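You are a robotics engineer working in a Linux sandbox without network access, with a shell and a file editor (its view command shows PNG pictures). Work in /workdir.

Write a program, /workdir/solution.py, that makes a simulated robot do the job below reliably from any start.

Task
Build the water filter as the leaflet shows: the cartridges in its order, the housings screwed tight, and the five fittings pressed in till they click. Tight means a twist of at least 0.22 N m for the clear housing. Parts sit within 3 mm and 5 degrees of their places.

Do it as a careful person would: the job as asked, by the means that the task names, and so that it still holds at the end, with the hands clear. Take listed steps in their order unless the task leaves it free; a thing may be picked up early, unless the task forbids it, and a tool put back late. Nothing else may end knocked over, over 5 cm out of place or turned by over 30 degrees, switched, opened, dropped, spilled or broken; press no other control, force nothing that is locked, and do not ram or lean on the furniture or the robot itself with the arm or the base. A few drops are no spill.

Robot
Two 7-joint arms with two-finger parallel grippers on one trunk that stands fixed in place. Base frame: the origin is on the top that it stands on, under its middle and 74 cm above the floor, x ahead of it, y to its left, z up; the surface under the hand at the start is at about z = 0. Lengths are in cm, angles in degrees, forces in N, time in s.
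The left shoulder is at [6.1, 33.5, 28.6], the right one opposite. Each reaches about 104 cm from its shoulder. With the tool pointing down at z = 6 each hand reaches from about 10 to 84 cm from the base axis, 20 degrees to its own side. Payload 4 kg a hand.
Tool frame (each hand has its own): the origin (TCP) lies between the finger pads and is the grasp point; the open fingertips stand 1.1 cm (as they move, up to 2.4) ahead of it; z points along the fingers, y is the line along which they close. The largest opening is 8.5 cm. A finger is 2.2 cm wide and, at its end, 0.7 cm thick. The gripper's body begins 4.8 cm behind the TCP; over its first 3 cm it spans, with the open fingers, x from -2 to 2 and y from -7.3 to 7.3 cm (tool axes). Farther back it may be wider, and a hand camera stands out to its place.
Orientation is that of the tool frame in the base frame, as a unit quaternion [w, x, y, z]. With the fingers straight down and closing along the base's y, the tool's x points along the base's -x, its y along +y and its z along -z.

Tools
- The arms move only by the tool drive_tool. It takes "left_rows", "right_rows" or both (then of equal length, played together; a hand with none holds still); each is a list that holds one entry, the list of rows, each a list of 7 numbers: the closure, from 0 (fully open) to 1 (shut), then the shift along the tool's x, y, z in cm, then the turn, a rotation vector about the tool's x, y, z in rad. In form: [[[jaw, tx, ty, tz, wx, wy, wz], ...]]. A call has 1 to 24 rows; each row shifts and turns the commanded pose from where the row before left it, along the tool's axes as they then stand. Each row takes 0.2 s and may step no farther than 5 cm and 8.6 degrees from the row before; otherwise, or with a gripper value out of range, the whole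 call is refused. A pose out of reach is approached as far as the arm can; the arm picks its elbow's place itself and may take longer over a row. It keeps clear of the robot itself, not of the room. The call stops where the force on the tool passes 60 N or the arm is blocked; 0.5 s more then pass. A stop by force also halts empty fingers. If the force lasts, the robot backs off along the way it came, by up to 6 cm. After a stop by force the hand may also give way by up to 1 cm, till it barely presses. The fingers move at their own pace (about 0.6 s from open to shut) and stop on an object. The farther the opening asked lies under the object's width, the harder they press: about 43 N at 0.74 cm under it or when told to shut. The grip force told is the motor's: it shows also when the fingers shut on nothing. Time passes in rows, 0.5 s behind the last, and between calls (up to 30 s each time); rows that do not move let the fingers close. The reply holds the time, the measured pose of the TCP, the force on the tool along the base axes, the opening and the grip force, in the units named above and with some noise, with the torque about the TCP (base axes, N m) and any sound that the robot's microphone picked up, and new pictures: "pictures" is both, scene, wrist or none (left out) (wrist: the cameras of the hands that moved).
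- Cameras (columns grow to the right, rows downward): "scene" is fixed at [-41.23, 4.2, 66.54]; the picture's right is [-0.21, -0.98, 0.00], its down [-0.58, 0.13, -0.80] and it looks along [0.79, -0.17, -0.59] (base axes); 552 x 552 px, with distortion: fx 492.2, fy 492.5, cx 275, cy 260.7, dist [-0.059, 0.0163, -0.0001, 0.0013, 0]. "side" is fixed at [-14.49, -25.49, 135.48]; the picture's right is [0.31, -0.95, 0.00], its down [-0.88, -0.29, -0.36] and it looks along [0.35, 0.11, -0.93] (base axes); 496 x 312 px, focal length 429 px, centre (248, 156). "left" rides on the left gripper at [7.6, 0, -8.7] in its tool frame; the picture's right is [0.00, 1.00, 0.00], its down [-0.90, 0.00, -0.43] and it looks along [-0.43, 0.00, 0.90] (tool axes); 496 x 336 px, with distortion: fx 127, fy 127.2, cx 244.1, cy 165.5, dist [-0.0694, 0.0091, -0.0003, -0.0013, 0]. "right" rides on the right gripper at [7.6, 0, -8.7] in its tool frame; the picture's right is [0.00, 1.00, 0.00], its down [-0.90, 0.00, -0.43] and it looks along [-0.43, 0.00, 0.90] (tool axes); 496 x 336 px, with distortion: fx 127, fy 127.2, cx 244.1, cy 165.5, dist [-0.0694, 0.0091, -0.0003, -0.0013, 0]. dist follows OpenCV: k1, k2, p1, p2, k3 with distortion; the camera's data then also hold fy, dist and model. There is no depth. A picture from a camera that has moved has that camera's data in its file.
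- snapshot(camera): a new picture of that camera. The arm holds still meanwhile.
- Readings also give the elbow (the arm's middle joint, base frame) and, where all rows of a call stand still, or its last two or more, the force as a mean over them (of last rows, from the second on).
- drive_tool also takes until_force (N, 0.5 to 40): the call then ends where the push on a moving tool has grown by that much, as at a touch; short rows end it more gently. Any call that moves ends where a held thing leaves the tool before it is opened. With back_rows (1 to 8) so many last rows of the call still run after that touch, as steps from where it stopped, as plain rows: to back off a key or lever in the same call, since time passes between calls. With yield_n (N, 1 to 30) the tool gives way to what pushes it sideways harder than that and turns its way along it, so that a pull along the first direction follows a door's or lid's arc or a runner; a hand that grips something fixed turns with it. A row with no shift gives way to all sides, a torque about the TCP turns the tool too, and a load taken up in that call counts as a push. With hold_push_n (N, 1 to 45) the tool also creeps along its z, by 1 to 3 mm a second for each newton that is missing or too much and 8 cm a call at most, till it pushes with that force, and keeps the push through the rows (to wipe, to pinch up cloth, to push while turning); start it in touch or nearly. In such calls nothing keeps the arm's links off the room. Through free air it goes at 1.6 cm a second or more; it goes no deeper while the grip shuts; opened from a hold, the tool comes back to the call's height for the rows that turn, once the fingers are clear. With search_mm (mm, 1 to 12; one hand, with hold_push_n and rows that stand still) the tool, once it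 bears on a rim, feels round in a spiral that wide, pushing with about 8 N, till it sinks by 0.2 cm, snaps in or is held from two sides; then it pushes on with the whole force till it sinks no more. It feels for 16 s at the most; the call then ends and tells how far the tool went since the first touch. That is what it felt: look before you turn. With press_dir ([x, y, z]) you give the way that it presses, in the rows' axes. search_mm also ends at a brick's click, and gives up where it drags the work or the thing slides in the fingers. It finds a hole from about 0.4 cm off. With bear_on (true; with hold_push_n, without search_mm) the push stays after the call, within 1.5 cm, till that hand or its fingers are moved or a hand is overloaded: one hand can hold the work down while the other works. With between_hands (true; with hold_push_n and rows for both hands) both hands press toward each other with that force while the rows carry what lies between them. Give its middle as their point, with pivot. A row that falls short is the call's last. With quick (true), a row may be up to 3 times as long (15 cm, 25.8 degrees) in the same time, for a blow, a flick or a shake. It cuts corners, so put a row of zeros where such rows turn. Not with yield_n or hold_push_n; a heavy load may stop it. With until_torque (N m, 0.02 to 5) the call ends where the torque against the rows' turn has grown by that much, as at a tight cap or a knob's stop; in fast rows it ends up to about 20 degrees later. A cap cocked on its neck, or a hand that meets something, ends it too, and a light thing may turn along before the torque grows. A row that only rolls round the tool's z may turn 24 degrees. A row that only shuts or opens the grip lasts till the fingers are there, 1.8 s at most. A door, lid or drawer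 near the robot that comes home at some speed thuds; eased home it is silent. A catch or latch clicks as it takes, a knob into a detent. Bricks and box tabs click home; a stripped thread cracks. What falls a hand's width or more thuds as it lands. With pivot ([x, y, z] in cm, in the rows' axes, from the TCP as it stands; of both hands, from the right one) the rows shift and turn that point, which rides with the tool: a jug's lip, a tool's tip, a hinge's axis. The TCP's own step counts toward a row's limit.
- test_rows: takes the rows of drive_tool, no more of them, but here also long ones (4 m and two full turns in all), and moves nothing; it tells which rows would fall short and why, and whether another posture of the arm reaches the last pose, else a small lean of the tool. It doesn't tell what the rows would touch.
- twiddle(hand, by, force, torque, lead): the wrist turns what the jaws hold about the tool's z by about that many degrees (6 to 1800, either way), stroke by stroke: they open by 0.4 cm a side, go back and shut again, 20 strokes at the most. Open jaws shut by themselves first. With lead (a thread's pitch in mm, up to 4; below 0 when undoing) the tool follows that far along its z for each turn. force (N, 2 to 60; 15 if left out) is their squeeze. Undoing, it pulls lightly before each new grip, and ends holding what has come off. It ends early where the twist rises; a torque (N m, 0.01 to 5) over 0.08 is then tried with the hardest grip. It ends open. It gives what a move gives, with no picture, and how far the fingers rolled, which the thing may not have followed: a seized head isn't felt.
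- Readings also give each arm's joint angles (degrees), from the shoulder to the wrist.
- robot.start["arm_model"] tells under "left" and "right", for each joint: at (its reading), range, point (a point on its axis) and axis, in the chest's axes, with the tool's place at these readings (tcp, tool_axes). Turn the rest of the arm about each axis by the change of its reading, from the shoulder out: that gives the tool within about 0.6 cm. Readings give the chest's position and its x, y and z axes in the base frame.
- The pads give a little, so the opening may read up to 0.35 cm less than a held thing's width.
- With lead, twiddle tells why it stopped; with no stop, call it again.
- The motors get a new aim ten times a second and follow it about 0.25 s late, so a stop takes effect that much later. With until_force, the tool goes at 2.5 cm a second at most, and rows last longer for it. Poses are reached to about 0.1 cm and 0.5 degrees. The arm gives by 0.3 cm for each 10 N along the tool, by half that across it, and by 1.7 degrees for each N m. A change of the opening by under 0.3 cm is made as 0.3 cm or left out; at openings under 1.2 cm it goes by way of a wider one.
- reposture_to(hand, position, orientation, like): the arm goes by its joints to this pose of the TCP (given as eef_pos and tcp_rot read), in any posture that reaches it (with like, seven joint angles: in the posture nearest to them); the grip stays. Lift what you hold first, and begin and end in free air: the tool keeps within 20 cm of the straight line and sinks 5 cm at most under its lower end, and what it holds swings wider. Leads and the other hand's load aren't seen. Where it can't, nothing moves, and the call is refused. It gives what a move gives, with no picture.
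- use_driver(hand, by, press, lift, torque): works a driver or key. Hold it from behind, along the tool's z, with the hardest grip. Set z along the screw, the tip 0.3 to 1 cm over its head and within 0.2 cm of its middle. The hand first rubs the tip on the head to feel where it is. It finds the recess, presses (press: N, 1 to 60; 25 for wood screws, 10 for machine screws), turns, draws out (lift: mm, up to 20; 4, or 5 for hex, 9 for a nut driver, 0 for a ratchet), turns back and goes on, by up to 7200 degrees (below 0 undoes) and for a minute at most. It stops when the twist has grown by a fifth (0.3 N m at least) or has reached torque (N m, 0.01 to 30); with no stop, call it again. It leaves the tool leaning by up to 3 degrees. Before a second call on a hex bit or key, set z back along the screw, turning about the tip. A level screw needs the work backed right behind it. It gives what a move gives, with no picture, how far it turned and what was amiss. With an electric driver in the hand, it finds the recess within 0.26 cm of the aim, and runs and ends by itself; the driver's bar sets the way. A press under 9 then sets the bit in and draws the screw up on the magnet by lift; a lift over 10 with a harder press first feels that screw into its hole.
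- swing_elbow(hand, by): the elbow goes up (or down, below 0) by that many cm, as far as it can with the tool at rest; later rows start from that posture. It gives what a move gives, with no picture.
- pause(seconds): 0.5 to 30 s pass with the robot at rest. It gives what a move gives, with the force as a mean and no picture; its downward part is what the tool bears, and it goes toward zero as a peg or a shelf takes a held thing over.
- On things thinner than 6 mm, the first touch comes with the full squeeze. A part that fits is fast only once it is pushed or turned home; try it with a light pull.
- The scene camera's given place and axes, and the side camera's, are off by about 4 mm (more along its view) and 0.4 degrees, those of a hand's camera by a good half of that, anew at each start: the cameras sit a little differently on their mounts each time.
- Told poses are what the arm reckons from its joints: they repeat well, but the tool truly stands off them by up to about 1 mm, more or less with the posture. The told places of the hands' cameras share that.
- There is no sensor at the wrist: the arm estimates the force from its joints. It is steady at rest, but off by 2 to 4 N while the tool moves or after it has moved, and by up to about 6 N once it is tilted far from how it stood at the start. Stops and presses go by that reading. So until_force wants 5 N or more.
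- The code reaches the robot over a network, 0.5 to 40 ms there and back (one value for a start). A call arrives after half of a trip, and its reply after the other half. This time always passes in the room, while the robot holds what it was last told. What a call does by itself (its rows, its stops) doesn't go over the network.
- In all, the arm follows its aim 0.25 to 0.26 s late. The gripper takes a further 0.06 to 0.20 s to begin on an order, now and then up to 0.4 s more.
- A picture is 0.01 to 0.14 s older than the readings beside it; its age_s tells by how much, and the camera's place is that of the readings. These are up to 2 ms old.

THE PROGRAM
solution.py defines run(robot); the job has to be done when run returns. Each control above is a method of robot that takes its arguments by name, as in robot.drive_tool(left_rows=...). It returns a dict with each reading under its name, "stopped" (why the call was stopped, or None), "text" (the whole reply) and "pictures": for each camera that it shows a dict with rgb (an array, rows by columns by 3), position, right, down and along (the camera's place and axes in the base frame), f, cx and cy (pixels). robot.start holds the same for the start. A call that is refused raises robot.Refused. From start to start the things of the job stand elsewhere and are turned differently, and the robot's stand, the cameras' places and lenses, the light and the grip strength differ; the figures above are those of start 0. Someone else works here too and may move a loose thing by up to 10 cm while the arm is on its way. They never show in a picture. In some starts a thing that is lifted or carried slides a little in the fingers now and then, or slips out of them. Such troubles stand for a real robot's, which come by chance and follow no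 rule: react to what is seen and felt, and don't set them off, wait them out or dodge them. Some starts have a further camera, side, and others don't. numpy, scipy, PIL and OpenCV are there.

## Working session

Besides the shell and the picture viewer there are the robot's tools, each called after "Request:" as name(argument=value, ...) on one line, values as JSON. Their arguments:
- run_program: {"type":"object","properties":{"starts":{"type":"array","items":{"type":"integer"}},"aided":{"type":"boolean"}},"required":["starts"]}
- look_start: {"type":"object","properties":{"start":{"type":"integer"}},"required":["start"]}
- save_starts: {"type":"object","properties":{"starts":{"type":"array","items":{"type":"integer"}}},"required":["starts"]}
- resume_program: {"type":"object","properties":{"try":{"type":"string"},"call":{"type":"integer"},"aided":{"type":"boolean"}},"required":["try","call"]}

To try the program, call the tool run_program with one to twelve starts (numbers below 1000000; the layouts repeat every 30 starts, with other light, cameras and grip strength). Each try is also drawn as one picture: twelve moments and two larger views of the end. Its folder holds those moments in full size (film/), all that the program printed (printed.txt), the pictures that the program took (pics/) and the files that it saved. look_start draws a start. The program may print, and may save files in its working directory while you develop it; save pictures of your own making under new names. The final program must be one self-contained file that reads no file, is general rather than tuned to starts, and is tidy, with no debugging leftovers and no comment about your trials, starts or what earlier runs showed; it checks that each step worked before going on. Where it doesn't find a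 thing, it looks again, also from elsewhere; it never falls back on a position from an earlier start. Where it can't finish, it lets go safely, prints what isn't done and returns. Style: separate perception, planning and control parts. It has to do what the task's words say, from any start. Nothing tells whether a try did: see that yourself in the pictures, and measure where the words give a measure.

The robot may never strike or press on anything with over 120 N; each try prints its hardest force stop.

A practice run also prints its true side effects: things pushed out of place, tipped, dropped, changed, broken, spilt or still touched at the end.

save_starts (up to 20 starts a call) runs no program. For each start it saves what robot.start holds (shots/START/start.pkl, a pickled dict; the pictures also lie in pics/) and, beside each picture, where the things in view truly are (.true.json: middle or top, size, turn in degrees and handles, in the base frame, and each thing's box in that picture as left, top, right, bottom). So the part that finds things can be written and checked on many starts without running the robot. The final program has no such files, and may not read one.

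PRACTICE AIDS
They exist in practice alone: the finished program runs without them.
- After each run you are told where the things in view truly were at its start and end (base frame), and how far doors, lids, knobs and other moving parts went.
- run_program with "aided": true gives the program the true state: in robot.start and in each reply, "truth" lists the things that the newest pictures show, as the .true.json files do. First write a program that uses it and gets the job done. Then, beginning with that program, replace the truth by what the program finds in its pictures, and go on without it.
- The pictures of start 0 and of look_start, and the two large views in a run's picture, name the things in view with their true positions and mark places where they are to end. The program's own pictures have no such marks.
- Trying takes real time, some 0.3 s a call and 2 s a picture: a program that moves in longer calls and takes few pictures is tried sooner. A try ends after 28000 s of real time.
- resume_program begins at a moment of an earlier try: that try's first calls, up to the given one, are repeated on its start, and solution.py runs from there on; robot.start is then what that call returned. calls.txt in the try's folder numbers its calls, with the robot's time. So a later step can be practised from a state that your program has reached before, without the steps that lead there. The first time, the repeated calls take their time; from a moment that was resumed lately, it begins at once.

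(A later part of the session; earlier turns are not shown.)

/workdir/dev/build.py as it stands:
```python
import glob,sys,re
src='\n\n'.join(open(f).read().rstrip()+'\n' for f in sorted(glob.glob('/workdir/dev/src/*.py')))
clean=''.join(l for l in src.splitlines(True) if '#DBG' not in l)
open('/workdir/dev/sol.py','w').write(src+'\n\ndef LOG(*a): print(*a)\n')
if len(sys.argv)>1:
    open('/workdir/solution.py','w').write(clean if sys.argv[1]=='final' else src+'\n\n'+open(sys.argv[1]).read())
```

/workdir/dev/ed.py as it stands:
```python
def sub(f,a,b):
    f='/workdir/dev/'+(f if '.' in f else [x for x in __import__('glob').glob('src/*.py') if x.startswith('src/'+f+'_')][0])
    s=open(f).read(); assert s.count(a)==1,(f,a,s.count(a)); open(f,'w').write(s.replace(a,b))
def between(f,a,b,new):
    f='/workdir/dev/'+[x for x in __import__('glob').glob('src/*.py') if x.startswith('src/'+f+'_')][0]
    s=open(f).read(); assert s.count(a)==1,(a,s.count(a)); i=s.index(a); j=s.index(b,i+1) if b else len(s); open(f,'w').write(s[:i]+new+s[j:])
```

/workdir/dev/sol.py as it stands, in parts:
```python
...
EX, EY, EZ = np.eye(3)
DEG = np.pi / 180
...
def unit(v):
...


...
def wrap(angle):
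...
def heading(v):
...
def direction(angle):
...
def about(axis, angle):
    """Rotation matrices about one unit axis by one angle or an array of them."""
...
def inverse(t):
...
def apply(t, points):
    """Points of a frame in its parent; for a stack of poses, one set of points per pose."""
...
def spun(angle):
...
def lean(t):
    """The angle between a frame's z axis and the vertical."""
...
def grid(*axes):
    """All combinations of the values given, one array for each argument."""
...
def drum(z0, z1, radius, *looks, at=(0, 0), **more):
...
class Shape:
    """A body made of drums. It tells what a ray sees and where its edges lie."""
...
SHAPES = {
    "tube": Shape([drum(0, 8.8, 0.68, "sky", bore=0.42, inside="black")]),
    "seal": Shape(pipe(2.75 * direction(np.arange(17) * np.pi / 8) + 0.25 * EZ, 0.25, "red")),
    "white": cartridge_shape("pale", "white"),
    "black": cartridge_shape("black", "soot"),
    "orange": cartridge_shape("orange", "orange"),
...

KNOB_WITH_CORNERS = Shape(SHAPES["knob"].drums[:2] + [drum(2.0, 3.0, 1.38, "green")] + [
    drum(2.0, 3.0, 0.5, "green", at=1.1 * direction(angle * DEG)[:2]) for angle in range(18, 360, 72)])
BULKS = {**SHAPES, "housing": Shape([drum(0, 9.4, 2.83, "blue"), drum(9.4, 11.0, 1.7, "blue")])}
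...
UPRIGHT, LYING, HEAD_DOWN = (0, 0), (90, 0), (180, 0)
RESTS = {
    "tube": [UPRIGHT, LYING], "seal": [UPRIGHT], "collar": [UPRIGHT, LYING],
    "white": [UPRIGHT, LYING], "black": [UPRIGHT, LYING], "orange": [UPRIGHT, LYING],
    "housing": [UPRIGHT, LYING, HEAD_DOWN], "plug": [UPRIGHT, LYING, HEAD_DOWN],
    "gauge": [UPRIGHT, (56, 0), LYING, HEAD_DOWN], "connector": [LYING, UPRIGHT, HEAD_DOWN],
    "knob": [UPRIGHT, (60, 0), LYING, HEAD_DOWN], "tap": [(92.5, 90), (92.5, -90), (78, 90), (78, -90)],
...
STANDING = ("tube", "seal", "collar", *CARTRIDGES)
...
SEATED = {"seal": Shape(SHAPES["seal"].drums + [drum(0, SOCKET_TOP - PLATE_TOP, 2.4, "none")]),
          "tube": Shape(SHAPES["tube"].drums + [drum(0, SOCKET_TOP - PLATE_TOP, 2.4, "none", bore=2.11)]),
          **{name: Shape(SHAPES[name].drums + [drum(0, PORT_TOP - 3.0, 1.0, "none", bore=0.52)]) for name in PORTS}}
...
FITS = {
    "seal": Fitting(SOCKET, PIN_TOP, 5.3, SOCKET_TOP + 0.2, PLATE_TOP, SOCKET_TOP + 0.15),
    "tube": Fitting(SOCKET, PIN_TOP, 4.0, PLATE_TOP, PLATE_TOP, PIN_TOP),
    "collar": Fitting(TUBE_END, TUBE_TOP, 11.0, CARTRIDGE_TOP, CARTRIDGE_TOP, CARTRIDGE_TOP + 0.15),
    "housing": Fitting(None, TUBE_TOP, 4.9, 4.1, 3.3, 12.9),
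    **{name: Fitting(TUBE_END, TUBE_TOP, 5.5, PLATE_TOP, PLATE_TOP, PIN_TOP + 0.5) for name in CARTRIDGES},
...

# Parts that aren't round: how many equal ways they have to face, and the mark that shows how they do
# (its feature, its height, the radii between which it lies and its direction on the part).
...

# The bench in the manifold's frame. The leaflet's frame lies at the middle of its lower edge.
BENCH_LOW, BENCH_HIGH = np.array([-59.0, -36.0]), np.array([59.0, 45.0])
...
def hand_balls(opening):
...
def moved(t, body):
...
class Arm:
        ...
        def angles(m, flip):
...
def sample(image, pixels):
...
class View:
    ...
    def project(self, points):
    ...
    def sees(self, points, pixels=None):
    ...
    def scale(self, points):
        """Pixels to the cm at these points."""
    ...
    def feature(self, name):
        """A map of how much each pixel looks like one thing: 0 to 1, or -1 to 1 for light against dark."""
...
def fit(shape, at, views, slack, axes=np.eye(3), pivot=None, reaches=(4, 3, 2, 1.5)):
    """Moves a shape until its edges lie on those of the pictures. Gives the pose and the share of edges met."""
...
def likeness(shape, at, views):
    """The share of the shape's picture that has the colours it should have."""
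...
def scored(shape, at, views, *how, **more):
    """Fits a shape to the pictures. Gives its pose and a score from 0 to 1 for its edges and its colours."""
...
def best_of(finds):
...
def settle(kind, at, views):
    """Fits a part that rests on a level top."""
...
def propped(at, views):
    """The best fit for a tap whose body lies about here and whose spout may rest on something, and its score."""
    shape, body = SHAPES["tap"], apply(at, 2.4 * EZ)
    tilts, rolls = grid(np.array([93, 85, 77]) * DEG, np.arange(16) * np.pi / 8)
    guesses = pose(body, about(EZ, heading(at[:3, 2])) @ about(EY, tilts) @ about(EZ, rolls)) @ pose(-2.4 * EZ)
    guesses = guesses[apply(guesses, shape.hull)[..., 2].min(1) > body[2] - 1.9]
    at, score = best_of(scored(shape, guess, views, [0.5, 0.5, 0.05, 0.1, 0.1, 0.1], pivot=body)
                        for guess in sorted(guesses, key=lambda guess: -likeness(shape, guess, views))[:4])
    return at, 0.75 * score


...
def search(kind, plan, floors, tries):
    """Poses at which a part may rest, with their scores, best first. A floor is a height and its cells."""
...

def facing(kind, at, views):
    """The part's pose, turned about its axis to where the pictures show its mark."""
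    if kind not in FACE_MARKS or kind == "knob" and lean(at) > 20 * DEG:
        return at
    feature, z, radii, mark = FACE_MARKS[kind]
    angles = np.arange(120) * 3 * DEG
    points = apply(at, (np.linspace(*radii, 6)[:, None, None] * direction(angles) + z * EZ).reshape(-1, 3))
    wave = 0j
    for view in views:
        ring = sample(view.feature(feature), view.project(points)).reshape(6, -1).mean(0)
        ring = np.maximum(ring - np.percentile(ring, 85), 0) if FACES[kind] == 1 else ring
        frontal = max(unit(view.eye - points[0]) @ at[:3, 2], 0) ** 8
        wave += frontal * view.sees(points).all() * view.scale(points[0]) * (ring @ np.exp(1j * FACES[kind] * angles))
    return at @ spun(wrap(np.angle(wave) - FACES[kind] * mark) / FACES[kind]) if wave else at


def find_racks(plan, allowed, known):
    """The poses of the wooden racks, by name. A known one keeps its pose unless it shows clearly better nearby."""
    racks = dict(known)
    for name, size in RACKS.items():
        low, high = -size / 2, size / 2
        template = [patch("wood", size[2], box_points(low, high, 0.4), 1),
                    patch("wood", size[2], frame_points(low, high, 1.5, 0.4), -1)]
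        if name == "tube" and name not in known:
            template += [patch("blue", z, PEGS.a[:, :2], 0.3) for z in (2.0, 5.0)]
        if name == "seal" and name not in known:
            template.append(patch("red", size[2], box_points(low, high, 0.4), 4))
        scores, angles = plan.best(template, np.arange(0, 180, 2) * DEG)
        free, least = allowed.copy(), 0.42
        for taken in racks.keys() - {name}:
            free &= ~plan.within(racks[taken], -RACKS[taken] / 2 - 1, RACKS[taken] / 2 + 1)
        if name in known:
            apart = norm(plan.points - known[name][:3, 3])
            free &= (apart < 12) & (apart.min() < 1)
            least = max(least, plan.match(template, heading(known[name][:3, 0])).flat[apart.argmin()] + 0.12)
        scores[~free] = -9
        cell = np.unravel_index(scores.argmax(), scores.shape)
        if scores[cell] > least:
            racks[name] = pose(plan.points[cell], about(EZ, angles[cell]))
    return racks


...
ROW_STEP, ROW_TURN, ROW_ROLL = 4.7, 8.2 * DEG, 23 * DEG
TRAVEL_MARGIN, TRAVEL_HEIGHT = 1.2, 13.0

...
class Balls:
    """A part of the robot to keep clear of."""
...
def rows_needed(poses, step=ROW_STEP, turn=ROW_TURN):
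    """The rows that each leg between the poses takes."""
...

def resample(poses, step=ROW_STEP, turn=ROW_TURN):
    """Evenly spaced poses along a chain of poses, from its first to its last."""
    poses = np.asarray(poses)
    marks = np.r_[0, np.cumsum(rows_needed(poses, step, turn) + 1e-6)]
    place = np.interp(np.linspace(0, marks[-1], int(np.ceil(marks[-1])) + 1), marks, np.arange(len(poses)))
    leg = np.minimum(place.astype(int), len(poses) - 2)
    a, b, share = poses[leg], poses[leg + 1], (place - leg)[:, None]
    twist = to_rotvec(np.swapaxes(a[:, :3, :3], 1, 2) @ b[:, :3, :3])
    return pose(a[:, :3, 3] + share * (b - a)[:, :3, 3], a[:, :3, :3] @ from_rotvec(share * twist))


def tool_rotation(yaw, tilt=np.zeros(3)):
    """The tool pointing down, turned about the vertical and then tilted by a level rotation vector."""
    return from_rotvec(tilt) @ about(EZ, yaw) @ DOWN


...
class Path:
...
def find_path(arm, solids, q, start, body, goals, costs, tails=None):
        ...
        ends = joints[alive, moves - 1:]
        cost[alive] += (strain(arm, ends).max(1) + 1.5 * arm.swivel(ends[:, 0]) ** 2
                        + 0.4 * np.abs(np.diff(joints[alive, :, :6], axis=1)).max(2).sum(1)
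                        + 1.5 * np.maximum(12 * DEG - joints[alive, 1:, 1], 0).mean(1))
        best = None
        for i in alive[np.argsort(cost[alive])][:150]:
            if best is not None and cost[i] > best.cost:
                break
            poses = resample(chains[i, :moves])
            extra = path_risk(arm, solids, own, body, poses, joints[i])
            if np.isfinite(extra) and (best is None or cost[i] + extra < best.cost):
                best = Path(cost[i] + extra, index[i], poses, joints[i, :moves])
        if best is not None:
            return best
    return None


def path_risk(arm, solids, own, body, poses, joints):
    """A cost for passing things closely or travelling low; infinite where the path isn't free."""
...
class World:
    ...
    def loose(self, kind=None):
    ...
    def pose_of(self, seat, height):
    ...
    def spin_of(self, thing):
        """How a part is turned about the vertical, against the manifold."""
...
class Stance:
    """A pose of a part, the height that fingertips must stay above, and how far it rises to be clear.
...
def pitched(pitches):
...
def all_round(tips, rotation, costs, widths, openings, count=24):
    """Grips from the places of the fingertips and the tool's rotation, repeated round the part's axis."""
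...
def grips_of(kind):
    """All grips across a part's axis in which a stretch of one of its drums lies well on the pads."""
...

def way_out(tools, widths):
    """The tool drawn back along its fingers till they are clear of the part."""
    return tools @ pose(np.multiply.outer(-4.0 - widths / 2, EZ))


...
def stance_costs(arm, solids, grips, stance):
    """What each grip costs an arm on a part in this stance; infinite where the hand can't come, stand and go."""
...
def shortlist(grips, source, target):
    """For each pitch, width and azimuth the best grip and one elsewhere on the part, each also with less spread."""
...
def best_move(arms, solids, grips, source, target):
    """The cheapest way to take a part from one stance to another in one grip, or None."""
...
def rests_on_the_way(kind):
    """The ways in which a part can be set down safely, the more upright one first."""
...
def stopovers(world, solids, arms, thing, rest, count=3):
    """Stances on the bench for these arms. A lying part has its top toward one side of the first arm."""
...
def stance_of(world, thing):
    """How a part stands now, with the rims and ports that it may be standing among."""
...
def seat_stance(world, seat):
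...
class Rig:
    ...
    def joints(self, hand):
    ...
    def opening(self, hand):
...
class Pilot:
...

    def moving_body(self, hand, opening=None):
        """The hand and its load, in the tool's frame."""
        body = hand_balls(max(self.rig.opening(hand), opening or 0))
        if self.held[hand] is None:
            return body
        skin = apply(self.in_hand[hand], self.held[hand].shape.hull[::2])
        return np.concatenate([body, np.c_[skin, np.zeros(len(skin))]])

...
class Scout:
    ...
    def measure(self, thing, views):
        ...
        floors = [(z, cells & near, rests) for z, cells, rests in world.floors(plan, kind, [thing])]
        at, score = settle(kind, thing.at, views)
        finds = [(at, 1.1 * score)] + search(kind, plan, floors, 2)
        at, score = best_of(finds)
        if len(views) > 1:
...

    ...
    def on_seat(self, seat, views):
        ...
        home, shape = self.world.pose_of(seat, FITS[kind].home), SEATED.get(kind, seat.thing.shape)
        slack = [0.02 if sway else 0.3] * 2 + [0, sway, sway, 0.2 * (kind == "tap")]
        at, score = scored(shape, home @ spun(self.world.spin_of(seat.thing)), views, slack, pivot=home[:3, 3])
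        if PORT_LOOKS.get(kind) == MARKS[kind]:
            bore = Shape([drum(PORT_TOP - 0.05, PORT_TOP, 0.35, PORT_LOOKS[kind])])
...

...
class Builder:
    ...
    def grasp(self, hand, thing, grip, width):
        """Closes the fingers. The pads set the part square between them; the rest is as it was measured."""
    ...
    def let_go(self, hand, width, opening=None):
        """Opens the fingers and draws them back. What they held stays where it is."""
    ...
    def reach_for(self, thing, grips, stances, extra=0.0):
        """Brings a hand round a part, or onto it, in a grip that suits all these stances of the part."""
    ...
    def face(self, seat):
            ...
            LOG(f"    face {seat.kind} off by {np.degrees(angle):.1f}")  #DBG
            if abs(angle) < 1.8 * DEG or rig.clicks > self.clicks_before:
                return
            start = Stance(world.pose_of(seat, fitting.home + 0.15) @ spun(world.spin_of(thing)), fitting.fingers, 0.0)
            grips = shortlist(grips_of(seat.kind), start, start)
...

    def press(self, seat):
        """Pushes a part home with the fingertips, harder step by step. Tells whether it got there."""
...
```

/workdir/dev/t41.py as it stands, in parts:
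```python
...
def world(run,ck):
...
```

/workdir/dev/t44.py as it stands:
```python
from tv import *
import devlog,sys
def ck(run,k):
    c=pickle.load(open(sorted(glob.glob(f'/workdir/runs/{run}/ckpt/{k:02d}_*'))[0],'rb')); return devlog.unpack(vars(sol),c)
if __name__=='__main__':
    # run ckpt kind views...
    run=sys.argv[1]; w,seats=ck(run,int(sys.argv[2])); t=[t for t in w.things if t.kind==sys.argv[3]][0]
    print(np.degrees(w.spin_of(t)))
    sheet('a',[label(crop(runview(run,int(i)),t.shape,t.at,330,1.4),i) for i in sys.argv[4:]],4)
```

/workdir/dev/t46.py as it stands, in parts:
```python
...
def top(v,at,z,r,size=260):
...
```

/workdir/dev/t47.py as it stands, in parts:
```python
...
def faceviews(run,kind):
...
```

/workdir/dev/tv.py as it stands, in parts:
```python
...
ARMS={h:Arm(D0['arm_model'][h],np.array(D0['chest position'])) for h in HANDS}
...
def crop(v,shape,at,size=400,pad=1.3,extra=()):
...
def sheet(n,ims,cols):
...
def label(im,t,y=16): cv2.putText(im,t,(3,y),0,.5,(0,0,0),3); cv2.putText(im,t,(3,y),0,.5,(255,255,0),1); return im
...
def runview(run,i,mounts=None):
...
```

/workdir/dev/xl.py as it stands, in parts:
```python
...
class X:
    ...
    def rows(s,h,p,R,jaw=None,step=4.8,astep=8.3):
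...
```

```bash
cd /workdir/dev; cat > t51.py <<'E'
from t47 import *
def sp(w,at): return np.degrees(heading((inverse(w.manifold)@at)[:3,0]))
SPOUT=Shape(SHAPES['tap'].drums[3:])
def tapviews(run):
    T=open(f'/workdir/runs/{run}/log.txt').read().split('\n'); out=[]; vs=[]
    for l in T:
        m=re.search(r' view (\d+) ',l)
        if m: vs.append(int(m[1]))
        if 'face tap' in l: out.append((vs[-2:],float(l.split()[-1])))
    return out
for r in (43,24,25,26,28,29,44,45,46,47,49):
    run=f'029_start{r}'; w,seats=ck(run,19); s=seats[18]; home=w.pose_of(s,FITS['tap'].home)
    for ids,a in tapviews(run):
        V=[runview(run,i) for i in ids]; t0=time.time()
        f=[scored(SPOUT,home@spun(k*np.pi/12),V,[.02,.02,0,.05,.05,.2],pivot=home[:3,3]) for k in range(24)]
        f.sort(key=lambda x:-x[1]); b=f[0]; o=[x for x in f if abs(wrap((sp(w,x[0])-sp(w,b[0]))*DEG))>20*DEG][0]
        full=scored(SEATED['tap'],b[0],V,[.02,.02,0,.05,.05,.2],pivot=home[:3,3])
        print(r,ids,a,'best %.1f %.2f second %.0f %.2f full %.1f %.2f  %.1fs'%(sp(w,b[0]),b[1],sp(w,o[0]),o[1],sp(w,full[0]),full[1],time.time()-t0))
E
head -20 tv.py; python3 t51.py
```

```text
import pickle,numpy as np,cv2,time,json,glob
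import sol
from sol import *
np.set_printoptions(precision=2,suppress=True,linewidth=200)
def load(s): return pickle.load(open(f'/workdir/shots/{s}/start.pkl','rb'))
D0=load(0)
ARMS={h:Arm(D0['arm_model'][h],np.array(D0['chest position'])) for h in HANDS}
BENCH0=np.c_[box_points((0,-50),(56,50),2.),np.zeros(28*50)]
def toolpose(d,h):
    q=d[h+'_tcp_rot']; return pose(d[h+'_eef_pos'],Rotation.from_quat([*q[1:],q[0]]).as_matrix())
def blockers(d,cam):
    out=[MAST_FOOT,MAST_POLE]
    for h in HANDS:
        q=np.radians(d[h+'_joint angles']); w=min(8.5,d[h+'_gripper_width'])
        hb=hand_balls(w) if h!=cam else np.concatenate([finger_balls(w),PALM])
        out+=[ARMS[h].column,ARMS[h].link_balls(q),moved(toolpose(d,h),hb)]
    return np.concatenate(out)
def startviews(s):
    d=load(s); return {c:View(p,blockers(d,c),BENCH0,c) for c,p in d['pictures'].items()}
def capview(n,cam):
43 [155, 156] -2.8 best -136.1 0.34 second 47 0.14 full -135.4 0.32  0.5s
43 [161, 162] 0.0 best -137.1 0.28 second 45 0.15 full -137.0 0.26  0.5s
24 [160, 161] 2.4 best -6.3 0.25 second 148 0.11 full -6.0 0.23  0.5s
24 [162, 163] 1.7 best 2.0 0.29 second -30 0.12 full 0.7 0.26  0.5s
25 [151, 152] 8.5 best -13.6 0.26 second 164 0.13 full -10.6 0.20  0.4s
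25 [153, 154] -2.7 best 2.3 0.24 second 148 0.09 full 2.5 0.25  0.4s
25 [155, 156] -1.1 best -0.0 0.21 second -137 0.12 full 1.6 0.23  0.5s
26 [177, 178] -4.6 best -1.4 0.23 second -147 0.11 full -1.5 0.23  0.6s
26 [181, 182] 1.6 best -0.3 0.16 second -105 0.11 full 3.0 0.21  0.5s
28 [200, 201] 0.2 best 17.4 0.15 second 88 0.11 full 18.8 0.13  0.6s
29 [153, 154] -15.2 best -1.4 0.32 second 154 0.14 full -1.7 0.28  0.5s
29 [155, 156] -3.2 best -4.1 0.21 second -30 0.14 full -3.3 0.24  0.5s
29 [157, 158] -0.1 best -3.5 0.26 second -31 0.16 full -3.7 0.26  0.5s
44 [176, 177] -3.2 best -1.1 0.26 second 152 0.16 full 2.4 0.30  0.6s
44 [178, 179] -1.4 best 1.3 0.33 second 138 0.13 full 1.5 0.30  0.6s
45 [159, 160] -0.4 best -6.1 0.28 second 35 0.12 full -5.8 0.28  0.5s
46 [169, 170] -5.4 best 4.2 0.33 second -17 0.20 full 5.6 0.28  0.5s
46 [171, 172] -0.7 best 1.9 0.30 second 32 0.15 full 2.8 0.26  0.5s
47 [156, 157] 2.2 best -2.2 0.22 second 27 0.18 full -2.5 0.26  0.5s
47 [158, 159] 1.7 best 0.4 0.24 second 29 0.21 full -2.3 0.26  0.5s
49 [179, 180] -0.2 best 0.6 0.32 second -121 0.19 full -0.5 0.29  0.5s
```

```bash
cd /workdir/dev; cat t46.py | head -20; cat > t52.py <<'E'
from t47 import *
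ims=[]
for r in (28,45,26,25):
    run=f'029_start{r}'; w,seats=ck(run,19); s=seats[18]; home=w.pose_of(s,FITS['tap'].home); fv,last=faceviews(run,'tap')
    for i in fv[-1][0]+[last]:
        v=runview(run,i); ims.append(label(crop(v,SHAPES['tap'],home,330,1.1),f'{r}:{i} eye {apply(inverse(home),v.eye).round().astype(int)}'))
sheet('a',ims,3)
E
python3 t52.py
```

```text
from t44 import *
import re
def top(v,at,z,r,size=260):
    xs,ys=np.meshgrid(np.linspace(-r,r,size),np.linspace(r,-r,size)); P=apply(at,np.stack([xs,ys,xs*0+z],-1).reshape(-1,3))
    px=v.project(P).reshape(size,size,2).astype(np.float32)
    return cv2.remap(np.clip(v.colour*120,0,255).astype(np.uint8),px[...,0],px[...,1],cv2.INTER_CUBIC)
if __name__=='__main__':
    run=sys.argv[1]; w,seats=ck(run,17); t=seats[16].thing; ims=[]
    for i in sys.argv[2:]:
        v=runview(run,int(i)); home=w.pose_of(seats[16],FITS['gauge'].home)
        at=scored(SEATED['gauge'],home,[v],[.3,.3,0,0,0,0])[0]; f=facing('gauge',at,[v]); a=np.degrees(w.spin_of(replace(t,at=f)))
        im=top(v,at,3.6,2.0); c=130; cv2.line(im,(c,c),(c-120,c+120),(255,0,0),1); ims.append(label(im,f'{i} {a:.1f} fr{unit(v.eye-at[:3,3])[2]:.2f}'))
    sheet('a',ims,6)
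```

View /workdir/v/a.png

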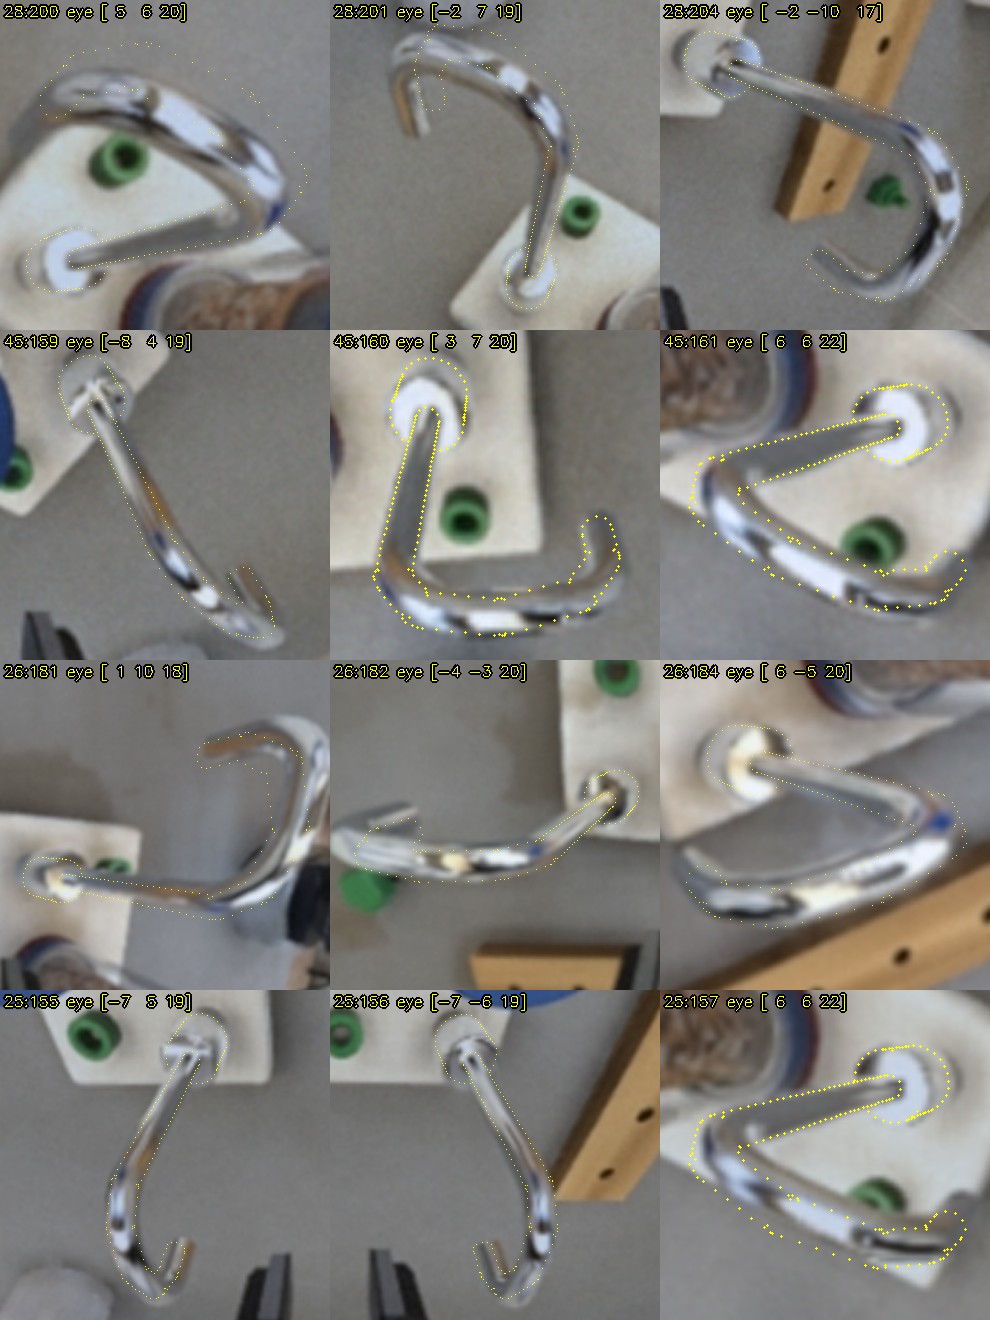

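```bash
cd /workdir/dev; cp -r src src_b2; cat > e1.py <<'E'
from ed import *
# 1 fingers sweep
between('h','    def moving_body(self, hand, opening=None):','        if self.held[hand] is None:','''    def moving_body(self, hand, opening=None):
        """The hand and its load, in the tool's frame, with what the fingers sweep on their way to an opening."""
        narrow, wide = sorted((self.rig.opening(hand), opening or self.rig.opening(hand)))
        passed = np.linspace(narrow, wide, int((wide - narrow + 1.2) / 2), endpoint=False)
        body = np.concatenate([*map(finger_balls, passed), hand_balls(wide)])
''')
# 2 slow descents
sub('e','''def resample(poses, step=ROW_STEP, turn=ROW_TURN):
    """Evenly spaced poses along a chain of poses, from its first to its last."""
    poses = np.asarray(poses)
    marks = np.r_[0, np.cumsum(rows_needed(poses, step, turn) + 1e-6)]''','''def resample(poses, step=ROW_STEP, turn=ROW_TURN, least=0.0):
    """Evenly spaced poses along a chain of poses, from its first to its last. A leg may be given more rows."""
    poses = np.asarray(poses)
    marks = np.r_[0, np.cumsum(np.maximum(rows_needed(poses, step, turn), least) + 1e-6)]''')
sub('e','''def tool_rotation(yaw''','''def paced(chain, body):
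    """The rows of a path, which slows down where the hand sinks in among the things on the bench."""
    fine = resample(chain, 1.0, 2 * DEG)
    lowest = moved(fine, body)[..., 2].min(1)
    return resample(fine, least=-np.diff(lowest) * (lowest[1:] < TALLEST + 1.5) / SINKING_STEP)


def tool_rotation(yaw''')
sub('e','TRAVEL_MARGIN, TRAVEL_HEIGHT = 1.2, 13.0','TRAVEL_MARGIN, TRAVEL_HEIGHT, TALLEST, SINKING_STEP = 1.2, 13.0, 16.5, 1.4')
sub('e','''            poses = resample(chains[i, :moves])
            extra = path_risk(arm, solids, own, body, poses, joints[i])
            if np.isfinite(extra) and (best is None or cost[i] + extra < best.cost):
                best = Path(cost[i] + extra, index[i], poses, joints[i, :moves])
        if best is not None:
            return best''','''            poses = resample(chains[i, :moves])
            extra = path_risk(arm, solids, own, body, poses, joints[i])
            if np.isfinite(extra) and (best is None or cost[i] + extra < best.cost):
                best = Path(cost[i] + extra, index[i], poses, joints[i, :moves])
        if best is not None:
            return replace(best, poses=paced(best.poses, body))''')
# 3-5 facing
between('d','def facing(kind, at, views):','def find_racks','''def spokes(image, view, at, z, radii, angles):
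    """An image's mean along each of some spokes on a part's top."""
    points = np.linspace(*radii, 6)[:, None, None] * direction(angles.ravel()) + z * EZ
    return sample(image, view.project(apply(at, points.reshape(-1, 3)))).reshape(6, *angles.shape).mean(0)


def dial_turn(at, view):
    """How far the gauge shows turned from a pose, by its needle and then by its scale; and how clearly it does."""
    at = fit(DIAL, at, [view], [0.3, 0.3, 0, 0, 0, 0], at[:3, :3], reaches=(4, 3, 2, 1.5))[0]
    needle = spokes(view.feature("needle"), view, at, 3.6, (0.45, 1.15), NEEDLE + AROUND)
    wave = np.maximum(needle - np.percentile(needle, 85), 0) @ np.exp(1j * AROUND)
    ticks = NEEDLE + np.angle(wave) + TICK * (AROUND[::3] / (2 * np.pi) - np.arange(1, 11)[:, None])
    shade = -spokes(view.colour.mean(-1), view, at, 3.6, (1.15, 1.4), ticks).mean(0)
    return np.angle(wave) + np.angle(shade @ np.exp(1j * AROUND[::3])) * TICK / (2 * np.pi), abs(wave)


def corner_turn(at, view):
    """How far the knob shows turned from a pose, by its five corners; and how clearly it does."""
    wave = spokes(view.feature("green"), view, at, 2.5, (1.25, 1.8), np.pi / 2 + AROUND) @ np.exp(5j * AROUND)
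    found, support = fit(KNOB_WITH_CORNERS, at @ spun(np.angle(wave) / 5), [view], [0.3, 0.3, 0, 0, 0, 0.2],
                         reaches=(3, 2, 1.5, 1.5, 1.5))
    return heading((inverse(at) @ found)[:3, 0]), support


def facing(kind, at, views):
    """The part's pose, turned about its axis to the way that the pictures show it to face."""
    if kind not in FACES or kind != "gauge" and lean(at) > 20 * DEG:
        return at
    if kind == "tap":
        finds = [scored(SPOUT, at @ spun(spin), views, [0.02, 0.02, 0.2, 0.05, 0.05, 0.2], pivot=at[:3, 3])
                 for spin in AROUND[::5]]
        return best_of(finds + [(finds[0][0], 1.15 * finds[0][1])])[0]
    wave, face = 0j, apply(at, SHAPES[kind].hull[-16:])
    for view in views:
        frontal = unit(view.eye - face.mean(0)) @ at[:3, 2]
        if frontal > 0.2 and view.sees(face).all():
            turn, clearness = (dial_turn if kind == "gauge" else corner_turn)(at, view)
            wave += frontal ** 6 * view.scale(face[0]) * clearness * np.exp(1j * FACES[kind] * turn)
    return at @ spun(np.angle(wave) / FACES[kind])


''')
sub('b','''KNOB_WITH_CORNERS = Shape(SHAPES["knob"].drums[:2] + [drum(2.0, 3.0, 1.38, "green")] + [
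    drum(2.0, 3.0, 0.5, "green", at=1.1 * direction(angle * DEG)[:2]) for angle in range(18, 360, 72)])''','''KNOB_WITH_CORNERS = Shape(SHAPES["knob"].drums[:2] + [drum(2.0, 3.0, 1.28, "green")] + [
    drum(2.0, 3.0, 0.55, "green", at=1.02 * direction(angle * DEG)[:2]) for angle in range(18, 360, 72)])
DIAL, SPOUT = Shape([drum(3.4, 3.55, 1.8, "black"), SHAPES["gauge"].drums[-1]]), Shape(SHAPES["tap"].drums[3:])''')
between('b',"# Parts that aren't round:",'# The bench in the manifold','''# Parts that aren't round, with the number of equal ways in which they can face.
FACES = {"gauge": 1, "knob": 5, "tap": 1}
# The gauge's needle at rest, the angle between the ticks of its scale, and angles all round.
NEEDLE, TICK, AROUND = -135 * DEG, 27 * DEG, np.arange(120) * 3 * DEG

''')
sub('d','''    at, score = best_of(scored(shape, guess, views, [0.5, 0.5, 0.05, 0.1, 0.1, 0.1], pivot=body)
                        for guess in sorted(guesses, key=lambda guess: -likeness(shape, guess, views))[:4])
    return at, 0.75 * score
''','''    finds = (scored(shape, guess, views, [0.5, 0.5, 0.05, 0.1, 0.1, 0.1], pivot=body)
             for guess in sorted(guesses, key=lambda guess: -likeness(shape, guess, views))[:4])
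    return best_of((at, 0.375 * score * (1 + max(view.sees(apply(at, SPOUT.hull)).mean() for view in views)))
                   for at, score in finds)
''')
sub('i','''        at, score = settle(kind, thing.at, views)
        finds''','''        at, score = (leaning if kind == "tap" else settle)(kind, thing.at, views)
        finds''')
sub('i','''        slack = [0.02 if sway else 0.3] * 2 + [0, sway, sway, 0.2 * (kind == "tap")]
        at, score = scored(shape, home @ spun(self.world.spin_of(seat.thing)), views, slack, pivot=home[:3, 3])
''','''        at, slack = home @ spun(self.world.spin_of(seat.thing)), [0.02 if sway else 0.3] * 2 + [0, sway, sway, 0]
        at, score = scored(shape, facing(kind, at, views) if kind == "tap" else at, views, slack, pivot=home[:3, 3])
''')
E
PYTHONPATH=. python3 e1.py; python3 build.py; cat > t53.py <<'E'
from t47 import *
TR={24:1,25:1.6,26:1.2,27:-1.5,28:2.2,29:0,43:0,44:.4,45:.3,46:-1.4,47:2,49:8.6}
def sp(w,at): return np.degrees(heading((inverse(w.manifold)@at)[:3,0]))
for r in TR:
    run=f'029_start{r}'; w,seats=ck(run,17); s=seats[16]; fv,last=faceviews(run,'gauge'); row=[]
    for ids in (fv[-1][0],fv[-1][0][:1],fv[-1][0][1:],[last]):
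        V=[runview(run,i) for i in ids]; a=scored(SEATED['gauge'],w.pose_of(s,FITS['gauge'].home),V,[.3,.3,0,0,0,0])[0]
        row.append(sp(w,facing('gauge',a,V))-TR[r])
    out=f'{r} gauge err {np.array(row).round(1)}'
    if r not in (27,47):
        w,seats=ck(run,19); s=seats[19]; fv,last=faceviews(run,'knob'); row=[]
        for ids in (fv[-1][0],fv[-1][0][:1],fv[-1][0][1:],[last]):
            V=[runview(run,i) for i in ids]; a=scored(SEATED['knob'],w.pose_of(s,FITS['knob'].home),V,[.3,.3,0,0,0,0])[0]
            row.append(sp(w,facing('knob',a,V)))
        out+=f' knob {np.array(row).round(1)} was {fv[-1][1]}'
    if r!=27:
        w,seats=ck(run,19);s=seats[18]; fv,last=faceviews(run,'tap'); row=[]
        for ids in (fv[-1][0],[last]):
            V=[runview(run,i) for i in ids]; home=w.pose_of(s,FITS['tap'].home); a=facing('tap',home,V); row+=[sp(w,a),a[2,3]-3,scored(SEATED['tap'],a,V,[.02,.02,0,.05,.05,0],pivot=home[:3,3])[1]]
        out+=f' tap {np.array(row)}'
    print(out)
E
python3 t53.py
```

```text
24 gauge err [-0.2  0.3 -0.7  0.4] knob [0.5 0.6 0.1 1.3] was 0.7 tap [ 2.44  0.13  0.27  3.46 -0.04  0.28]
25 gauge err [-0.7 -0.1 -1.7 -0.1] knob [3.2 3.2 3.7 2.9] was 0.2 tap [-1.09  0.08  0.22 -1.66 -0.02  0.24]
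26 gauge err [0.1 0.1 0.2 0.3] knob [4.9 6.4 3.3 7.3] was 0.3 tap [ 0.72 -0.12  0.18 -0.75 -0.    0.23]
27 gauge err [-0.1 -0.3 -0.1 -0.4]
28 gauge err [0.4 0.3 0.8 0.2] knob [5.6 4.1 6.7 5.6] was 0.5 tap [ 3.3  -0.25  0.19  4.91 -0.04  0.19]
29 gauge err [-0.4 -0.4 -0.4 -0.8] knob [ 0.  -0.1  0.2  1.3] was -1.5 tap [-3.21  0.    0.25 -1.76 -0.03  0.38]
43 gauge err [0.4 0.3 0.4 0.4] knob [ 1.6  1.6  1.8 -1.4] was 1.3 tap [-137.     -0.19    0.32 -119.29   -0.09    0.28]
44 gauge err [ 0.1  0.   0.5 -0.3] knob [-2.9 -3.   1.6 -2.2] was -0.9 tap [ 0.62  0.11  0.3  -2.05 -0.11  0.3 ]
45 gauge err [-0.2 -0.5 -0.   0.2] knob [1.3 0.4 1.1 0. ] was -1.2 tap [-6.52  0.01  0.28 -3.7  -0.    0.26]
46 gauge err [0.7 0.9 0.5 1. ] knob [ 0.1  0.   0.  -2.5] was -0.6 tap [ 0.41  0.13  0.29  2.41 -0.12  0.27]
47 gauge err [-0.3 -0.1 -1.  -0.1] tap [-0.85  0.05  0.25 -0.58 -0.09  0.26]
49 gauge err [-0.2  0.3 -0.8 -0.2] knob [4.1 3.8 4.2 3.6] was 1.3 tap [ 1.   -0.01  0.27 -6.31  0.02  0.26]
```

```bash
cd /workdir/dev; cat > e2.py <<'E'
from ed import *
sub('fg','''def way_out(tools, widths):''','''def spout_grips():
    """Grips from above on the bend of the tap's spout."""
    pitches, flips = grid(np.arange(-2, 3) * 20 * DEG, (0, np.pi))
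    rotation, widths = pitched(pitches) @ about(EZ, flips), np.full(len(flips), 2 * SPOUT.radius[0])
    return all_round(SPOUT.a[2] + 1.4 * rotation[..., 2], rotation, np.abs(pitches), widths, widths + 3.4, 1)


def way_out(tools, widths):''')
sub('j','''            if abs(angle) < 1.8 * DEG or rig.clicks > self.clicks_before:
                return
''','''            if rig.clicks > self.clicks_before:
                return
            if seat.kind == "tap" and abs(angle) < 15 * DEG and self.square_spout(seat) or abs(angle) < 1.8 * DEG:
                return
''')
sub('j','''    def press(self, seat):''','''    def square_spout(self, seat):
        """Shuts the fingers on the tap's spout, which turns it square to the pads. Tells whether a hand got there."""
        stance = Stance(self.world.pose_of(seat, FITS["tap"].home + 0.15), 0.0, 0.0)
        try:
            hand, grip, width = self.reach_for(seat.thing, spout_grips(), [stance])
        except NoWay:
            return False
        self.grasp(hand, replace(seat.thing, at=stance.at), grip, width)
        self.let_go(hand, width, width + 2.5)
        seat.thing.at = stance.at
        return True

    def press(self, seat):''')
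E
PYTHONPATH=. python3 e2.py; python3 build.py; cat > t54.py <<'E'
from t44 import *
print(SPOUT.a)
run='029_start47'; w,seats=ck(run,19); s=seats[19]; t=w.loose('knob')[0]
print(t.centre,np.degrees(lean(t.at)),w.manifold[:3,3],np.degrees(heading(w.manifold[:3,0])))
solids=w.solids(without=[t]); tg=seat_stance(w,s); G=grips_of('knob'); src=stance_of(w,t)
g=shortlist(G,tg,tg)
for h,a in ARMS.items():
    near=solids+[Balls(b.column,.5) for b in ARMS.values() if b is not a]
    cs=stance_costs(a,near,g,tg)
    for i,j in zip(*np.where(np.isfinite(cs))):
        print(h,'pitch %.0f'%np.degrees(np.arccos(-g.tools[i,0,2,2])),np.sign(g.tools[i,0,0,2]),'az',j,'w',g.widths[i],'op %.1f'%g.openings[i],'tcp',g.tools[i,0,:3,3],'c %.1f'%cs[i,j])
print(best_move(ARMS,solids,G,src,tg))
for rest in rests_on_the_way('knob'):
    for st in stopovers(w,solids,[ARMS['left']],t,rest):
        m=best_move(ARMS,solids,G,st,tg); print(rest,st.at[:3,3],m and (m.hand,m.costs[0]))
E
python3 t54.py
```

```text
[[-0.02  0.   11.47]
 [ 0.61  0.   12.55]
 [ 2.16  0.   13.01]
 [ 3.73  0.   12.59]
 [ 4.4   0.   11.54]]
[ 27.31 -42.44   1.5 ] 1.2074182697257333e-06 [ 28.22 -17.7    0.  ] -89.8927565946023
left pitch 0 0.0 az 8 w 3.1 op 5.3 tcp [0.   0.15 3.37] c 4.3
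left pitch 0 0.0 az 3 w 3.1 op 5.3 tcp [0.   0.15 4.21] c 5.6
left pitch 0 0.0 az 8 w 3.1 op 5.3 tcp [0.   0.15 4.21] c 3.4
left pitch 15 -1.0 az 8 w 3.1 op 5.3 tcp [0.69 0.15 3.76] c 28.8
left pitch 15 -1.0 az 8 w 3.1 op 5.3 tcp [0.55 0.15 4.55] c 28.2
left pitch 0 0.0 az 8 w 3.1 op 4.0 tcp [0.   0.15 3.37] c 5.5
left pitch 0 0.0 az 3 w 3.1 op 4.0 tcp [0.   0.15 4.21] c 6.8
left pitch 0 0.0 az 8 w 3.1 op 4.0 tcp [0.   0.15 4.21] c 4.6
left pitch 15 -1.0 az 8 w 3.1 op 4.0 tcp [0.69 0.15 3.76] c 30.0
left pitch 15 -1.0 az 8 w 3.1 op 4.0 tcp [0.55 0.15 4.55] c 29.5
None
(90, 0) [ 11.73 -15.87   1.84] None
(90, 0) [  9.44 -16.08   1.84] None
(90, 0) [ 11.85 -14.37   1.84] None
(90, 0) [  9.04 -14.63   1.84] None
(90, 0) [51.6  20.97  1.84] None
(90, 0) [50.94 18.77  1.84] None
(90, 0) [50.26 21.65  1.84] None
(90, 0) [49.45 18.95  1.84] None
(90, 0) [46.44 28.62  1.84] None
(90, 0) [46.1  26.35  1.84] None
(90, 0) [45.02 29.1   1.84] None
(90, 0) [44.6  26.31  1.84] None
```

```bash
cd /workdir/dev; cat > e3.py <<'E'
from ed import *
between('fg','def rests_on_the_way(kind):','def stopovers','''def rests_on_the_way(kind):
    """The ways in which a part can be set down, the safer and handier one first."""
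    if kind in (*STANDING, "housing"):
        return [UPRIGHT, LYING]
    return [RESTS["tap"][0]] if kind == "tap" else [next(rest for rest in RESTS[kind] if rest != UPRIGHT), UPRIGHT]


''')
E
PYTHONPATH=. python3 e3.py; python3 build.py; python3 t54.py | tail -16; cat dry.py
```

```text
None
(60, 0) [ 11.56 -15.76   0.74] ('right', np.float64(18.356885607214007))
(60, 0) [  9.58 -15.94   0.74] None
(60, 0) [ 11.67 -14.46   0.74] ('left', np.float64(44.803138210324576))
(60, 0) [  9.24 -14.69   0.74] ('right', np.float64(16.620728792869983))
(60, 0) [51.43 20.86  0.74] ('left', np.float64(8.041854070957367))
(60, 0) [50.86 18.96  0.74] ('left', np.float64(7.256701772742554))
(60, 0) [50.27 21.45  0.74] ('left', np.float64(7.459672149387735))
(60, 0) [49.57 19.11  0.74] ('right', np.float64(18.30233279171901))
(60, 0) [46.29 28.49  0.74] ('left', np.float64(7.256701772742554))
(60, 0) [45.99 26.52  0.74] ('left', np.float64(7.256701772742554))
(60, 0) [45.06 28.9   0.74] ('left', np.float64(7.256701772742554))
(60, 0) [44.7  26.49  0.74] ('left', np.float64(7.256701772742554))
(0, 0) [ 10.49 -15.02   0.3 ] ('left', np.float64(4.810503350066475))
(0, 0) [50.35 20.15  0.3 ] ('left', np.float64(4.578926670682468))
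(0, 0) [45.32 27.63  0.3 ] ('left', np.float64(4.578926670682468))
"""dry run of the control flow on the kinematic stand-in, perception stubbed"""
from fake import *
import devlog,sys
G=vars(sol)
if sys.argv[1].isdigit() and len(sys.argv[1])<3:
    r=Fake(int(sys.argv[1])); rig=Rig(r); world=pickle.load(open(f'worlds/{sys.argv[1]}.pkl','rb')); world.surveyed=True; seats=[s for s in seats_in_order(CARTRIDGES)]
    for k in KIT:
        for _ in range(world.missing(k)): seats.remove([s for s in seats if s.kind==k][-1])
else:
    f=sorted(glob.glob(f'/workdir/runs/{sys.argv[1]}/ckpt/00*'))[0]; c=pickle.load(open(f,'rb'))
    r=Fake(0); r.start.update(c['state']); r.q={h:np.radians(c['state'][h+'_joint angles']) for h in HANDS}
    rig=Rig(r); world,seats=devlog.unpack(G,c)
ARMS.update(rig.arms); r.twiddle=lambda **k:{**r.reply(),'stopped':'twist'}
pilot=Pilot(rig,world); scout=Scout(rig,pilot,world); b=Builder(rig,pilot,scout,world)
sol.LOG=lambda *a:None
class V:
    def __init__(s,e): s.eye=e
N=[0,0]
def view(h): N[1]+=1; return V(apply(rig.tool(h),CAMERA_AT))
pilot.view=view; scout.measure=lambda t,v:True; scout.still_there=lambda *a:True; scout.track_manifold=lambda v:0; scout.dbg_pose=lambda *a:0
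scout.mouth=lambda seat,v:world.pose_of(seat,0.)[:3,3]; b.check_grip=lambda *a:None; b.holding=lambda h:True
def insp(seat,views=None): pilot.look(world.pose_of(seat,FITS[seat.kind].home)[:3,3]+seat.thing.shape.middle,17); seat.thing.at=pose(world.pose_of(seat,FITS[seat.kind].home)[:3,3],about(EZ,heading(seat.thing.at[:3,0])))
b.inspect=insp; scout.sits=lambda seat:(insp(seat),True)[1]; b.feel_level=lambda h,e:e; sol.facing=lambda k,at,v:at
pr=b.press
def press(seat): pr(seat); rig.clicks+=1; return True
b.press=press; b.tighten=lambda h,w:(rig.grip(h,w+1.5),True)[1]
sc=b.screw
def tw(**k): rig.grip(k['hand'],4.9); return {**r.reply(),'stopped':'twist'}
r.twiddle=tw
call=rig.call
def cc(*a,**k): N[0]+=1; return call(*a,**k)
rig.call=cc
for name in ('raise_elbow','clear_way','detour','reposture'):
    def w(self,*a,_f=getattr(Pilot,name),_n=name):
        x=_f(self,*a)
        if x: print(_n[:3].upper(),end=' ')
        return x
    setattr(Pilot,name,w)
b.ROUNDS=5; go=Pilot.go
def go2(self,hand,goals,costs,tails=None,opening=None):
    try: return go(self,hand,goals,costs,tails,opening)
    except NoWay:
        if len(sys.argv)>2:
            print('\nNOWAY',hand,sys._getframe(1).f_code.co_name,'other',np.degrees(rig.joints(other(hand))).round(),rig.tool(other(hand))[:3,3].round())
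            __import__('whyno').why(hand,goals,costs,tails,self.surroundings(hand),self.moving_body(hand,opening),rig.joints(hand),rig.tool(hand),rig.arms[hand])
        raise
Pilot.go=go2
import os
if 'MR' in os.environ:
    mr=Pilot.make_room
    def mr2(self,hand,wanted,enough):
        now=gaps([Balls(wanted)],rig.body(hand)[2:],18,bench=False).min()
        arm=rig.arms[hand]; tools=resting_poses(arm); bodies=arm.body(arm.solve(tools,np.zeros(len(tools))),FULL_OPENING)[:,2:]
        room=gaps([Balls(wanted)],bodies,18,bench=False).min(1)
        if os.environ['MR']=='2' and now<enough:
            rc=reach_cost(arm,self.surroundings(hand),tools)
            for i in np.argsort(-room)[:60:3]: print(tools[i,:3,3].round(),'room %.1f reach %.1f'%(room[i],rc[i]),'free %.1f'%gaps(self.surroundings(hand),moved(tools[i],self.moving_body(hand))).min(),self.plan(hand,tools[i:i+1],np.zeros(1)) is not None)
        x=mr(self,hand,wanted,enough); print('\nMR',hand,'now %.1f'%now,enough,'best %.1f'%room.max(),tools[room.argmax(),:3,3].round(),'->',x,rig.tool(hand)[:3,3].round(),np.degrees(rig.joints(hand)).round(), 'room', np.sort(room)[::-4][:12].round(0)); return x
    Pilot.make_room=mr2
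FROM=int(os.environ.get('FROM',0)); TO=int(os.environ.get('TO',99)); rng=np.random.default_rng(int(os.environ.get('SEED',0)))
tk=b.take
def take(thing,seat,move):
    c=thing.centre; m=tk(thing,seat,move)
    if m.stopover or len(sys.argv)>2: print(f"[{thing.kind[:3]} {c[:2].round().astype(int).tolist()} {m.hand[0]}{m.costs[0]:.0f}"+(f">{m.stopover.at[:2,3].round().astype(int).tolist()}{'U' if lean(m.stopover.at)<.1 else ''}]" if m.stopover else ']'),end=' ')
    return m
b.take=take
if 'SEED' in os.environ:
    for t in world.things:
        if t.kind in('seal','tube'): continue
        for _ in range(20):
            at=turned(shifted(t.at,rng.uniform(0,10)*direction(rng.uniform(0,7))),about(EZ,rng.uniform(-.5,.5)),t.centre)
            h=apply(at,t.shape.hull)
            if gaps(world.solids(without=[t])+[Balls(a.column) for a in rig.arms.values()],np.c_[h,np.zeros(len(h))],bench=False).min()>1.5: t.at=at; break
for k,s in enumerate(seats):
    if k<FROM:
        s.thing=world.loose(s.kind)[0]; s.thing.built=True; s.thing.at=world.pose_of(s,FITS[s.kind].home); continue
    if k>=TO: break
    t=time.process_time()
    b.install(s)
    if not s.done: print('FAILED',s.name); break
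    if time.process_time()-t>6: print(s.kind[:3]+f'{time.process_time()-t:.0f}',end=' ')
print('L'+sys.argv[1],'calls',N,'t',round(r.t))
```

```bash
cd /workdir/dev; time FROM=15 W=400 ./dd 029_start47 029_start28 029_start45 029_start49 029_start44 029_start43 029_start24 029_start25 029_start26 029_start27 029_start29 029_start46
```

```text
[plu [57, -44] r17>[41, 19]] RAI RAI RAI RAI [con [29, -54] r8>[33, 5]] RAI RAI RAI tap8 [kno [27, -42] r12>[33, 6]] RAI RAI RAI RAI L029_start47 calls [245, 51] t 417 
DET DET the plug: the right hand finds no way DET DET the plug: the right hand finds no way DET DET the plug: the right hand finds no way DET DET the plug: the right hand finds no way DET DET the plug: the right hand finds no way FAILED the plug L029_start28 calls [16, 5] t 28 
[plu [42, 17] r69>[4, 15]] RAI DET DET the plug: there is no place to put it down RAI [plu [48, -32] r13>[39, -33]] RAI RAI plu15 RAI RAI [con [49, -15] l8>[24, -19]] RAI RAI RAI tap9 L029_start45 calls [242, 48] t 366 
[plu [43, -33] r19>[43, 4]] RAI plu6 [con [8, 0] l19>[41, 6]] RAI DET RAI RAI tap9 [kno [61, -25] r10>[43, 4]] L029_start49 calls [218, 48] t 337 
[plu [50, 4] r22>[26, -16]] RAI DET plu7 RAI [con [17, -11] l8>[33, -15]] RAI tap9 the knob: no grip is free the knob: no grip is free the knob: no grip is free the knob: no grip is free the knob: no grip is free FAILED the knob L029_start44 calls [188, 46] t 282 
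[plu [54, -38] r20>[8, 13]] RAI CLE DET RAI RAI plu6 RAI [con [31, -30] l10>[11, -19]] RAI con12 RAI RAI RAI tap11 RAI L029_start43 calls [206, 45] t 339 
[plu [40, -2] l17>[48, 34]] RAI RAI DET RAI RAI RAI tap10 RAI RAI L029_start24 calls [204, 45] t 314 
[plu [16, -5] r23>[33, -15]] RAI RAI RAI RAI RAI tap10 L029_start25 calls [190, 42] t 297 
[plu [22, -31] r20>[37, -12]] RAI DET RAI DET RAI [tap [45, 12] l20>[45, 65]] RAI REP RAI tap15 RAI L029_start26 calls [227, 45] t 382 
[plu [48, 0] r31>[3, -18]] RAI DET RAI DET REP plu11 DET RAI DET DET gau36 RAI RAI tap10 L029_start27 calls [226, 48] t 363 
[plu [16, 3] l21>[48, 12]] RAI RAI RAI DET RAI DET RAI RAI RAI RAI tap9 RAI L029_start29 calls [190, 42] t 302 
[plu [51, 5] r21>[33, -6]] DET RAI RAI RAI DET RAI [con [10, -4] l11>[10, -14]] RAI RAI RAI tap9 L029_start46 calls [283, 45] t 356 
real	3m15.154s
user	6m14.191s
sys	0m7.479s
```

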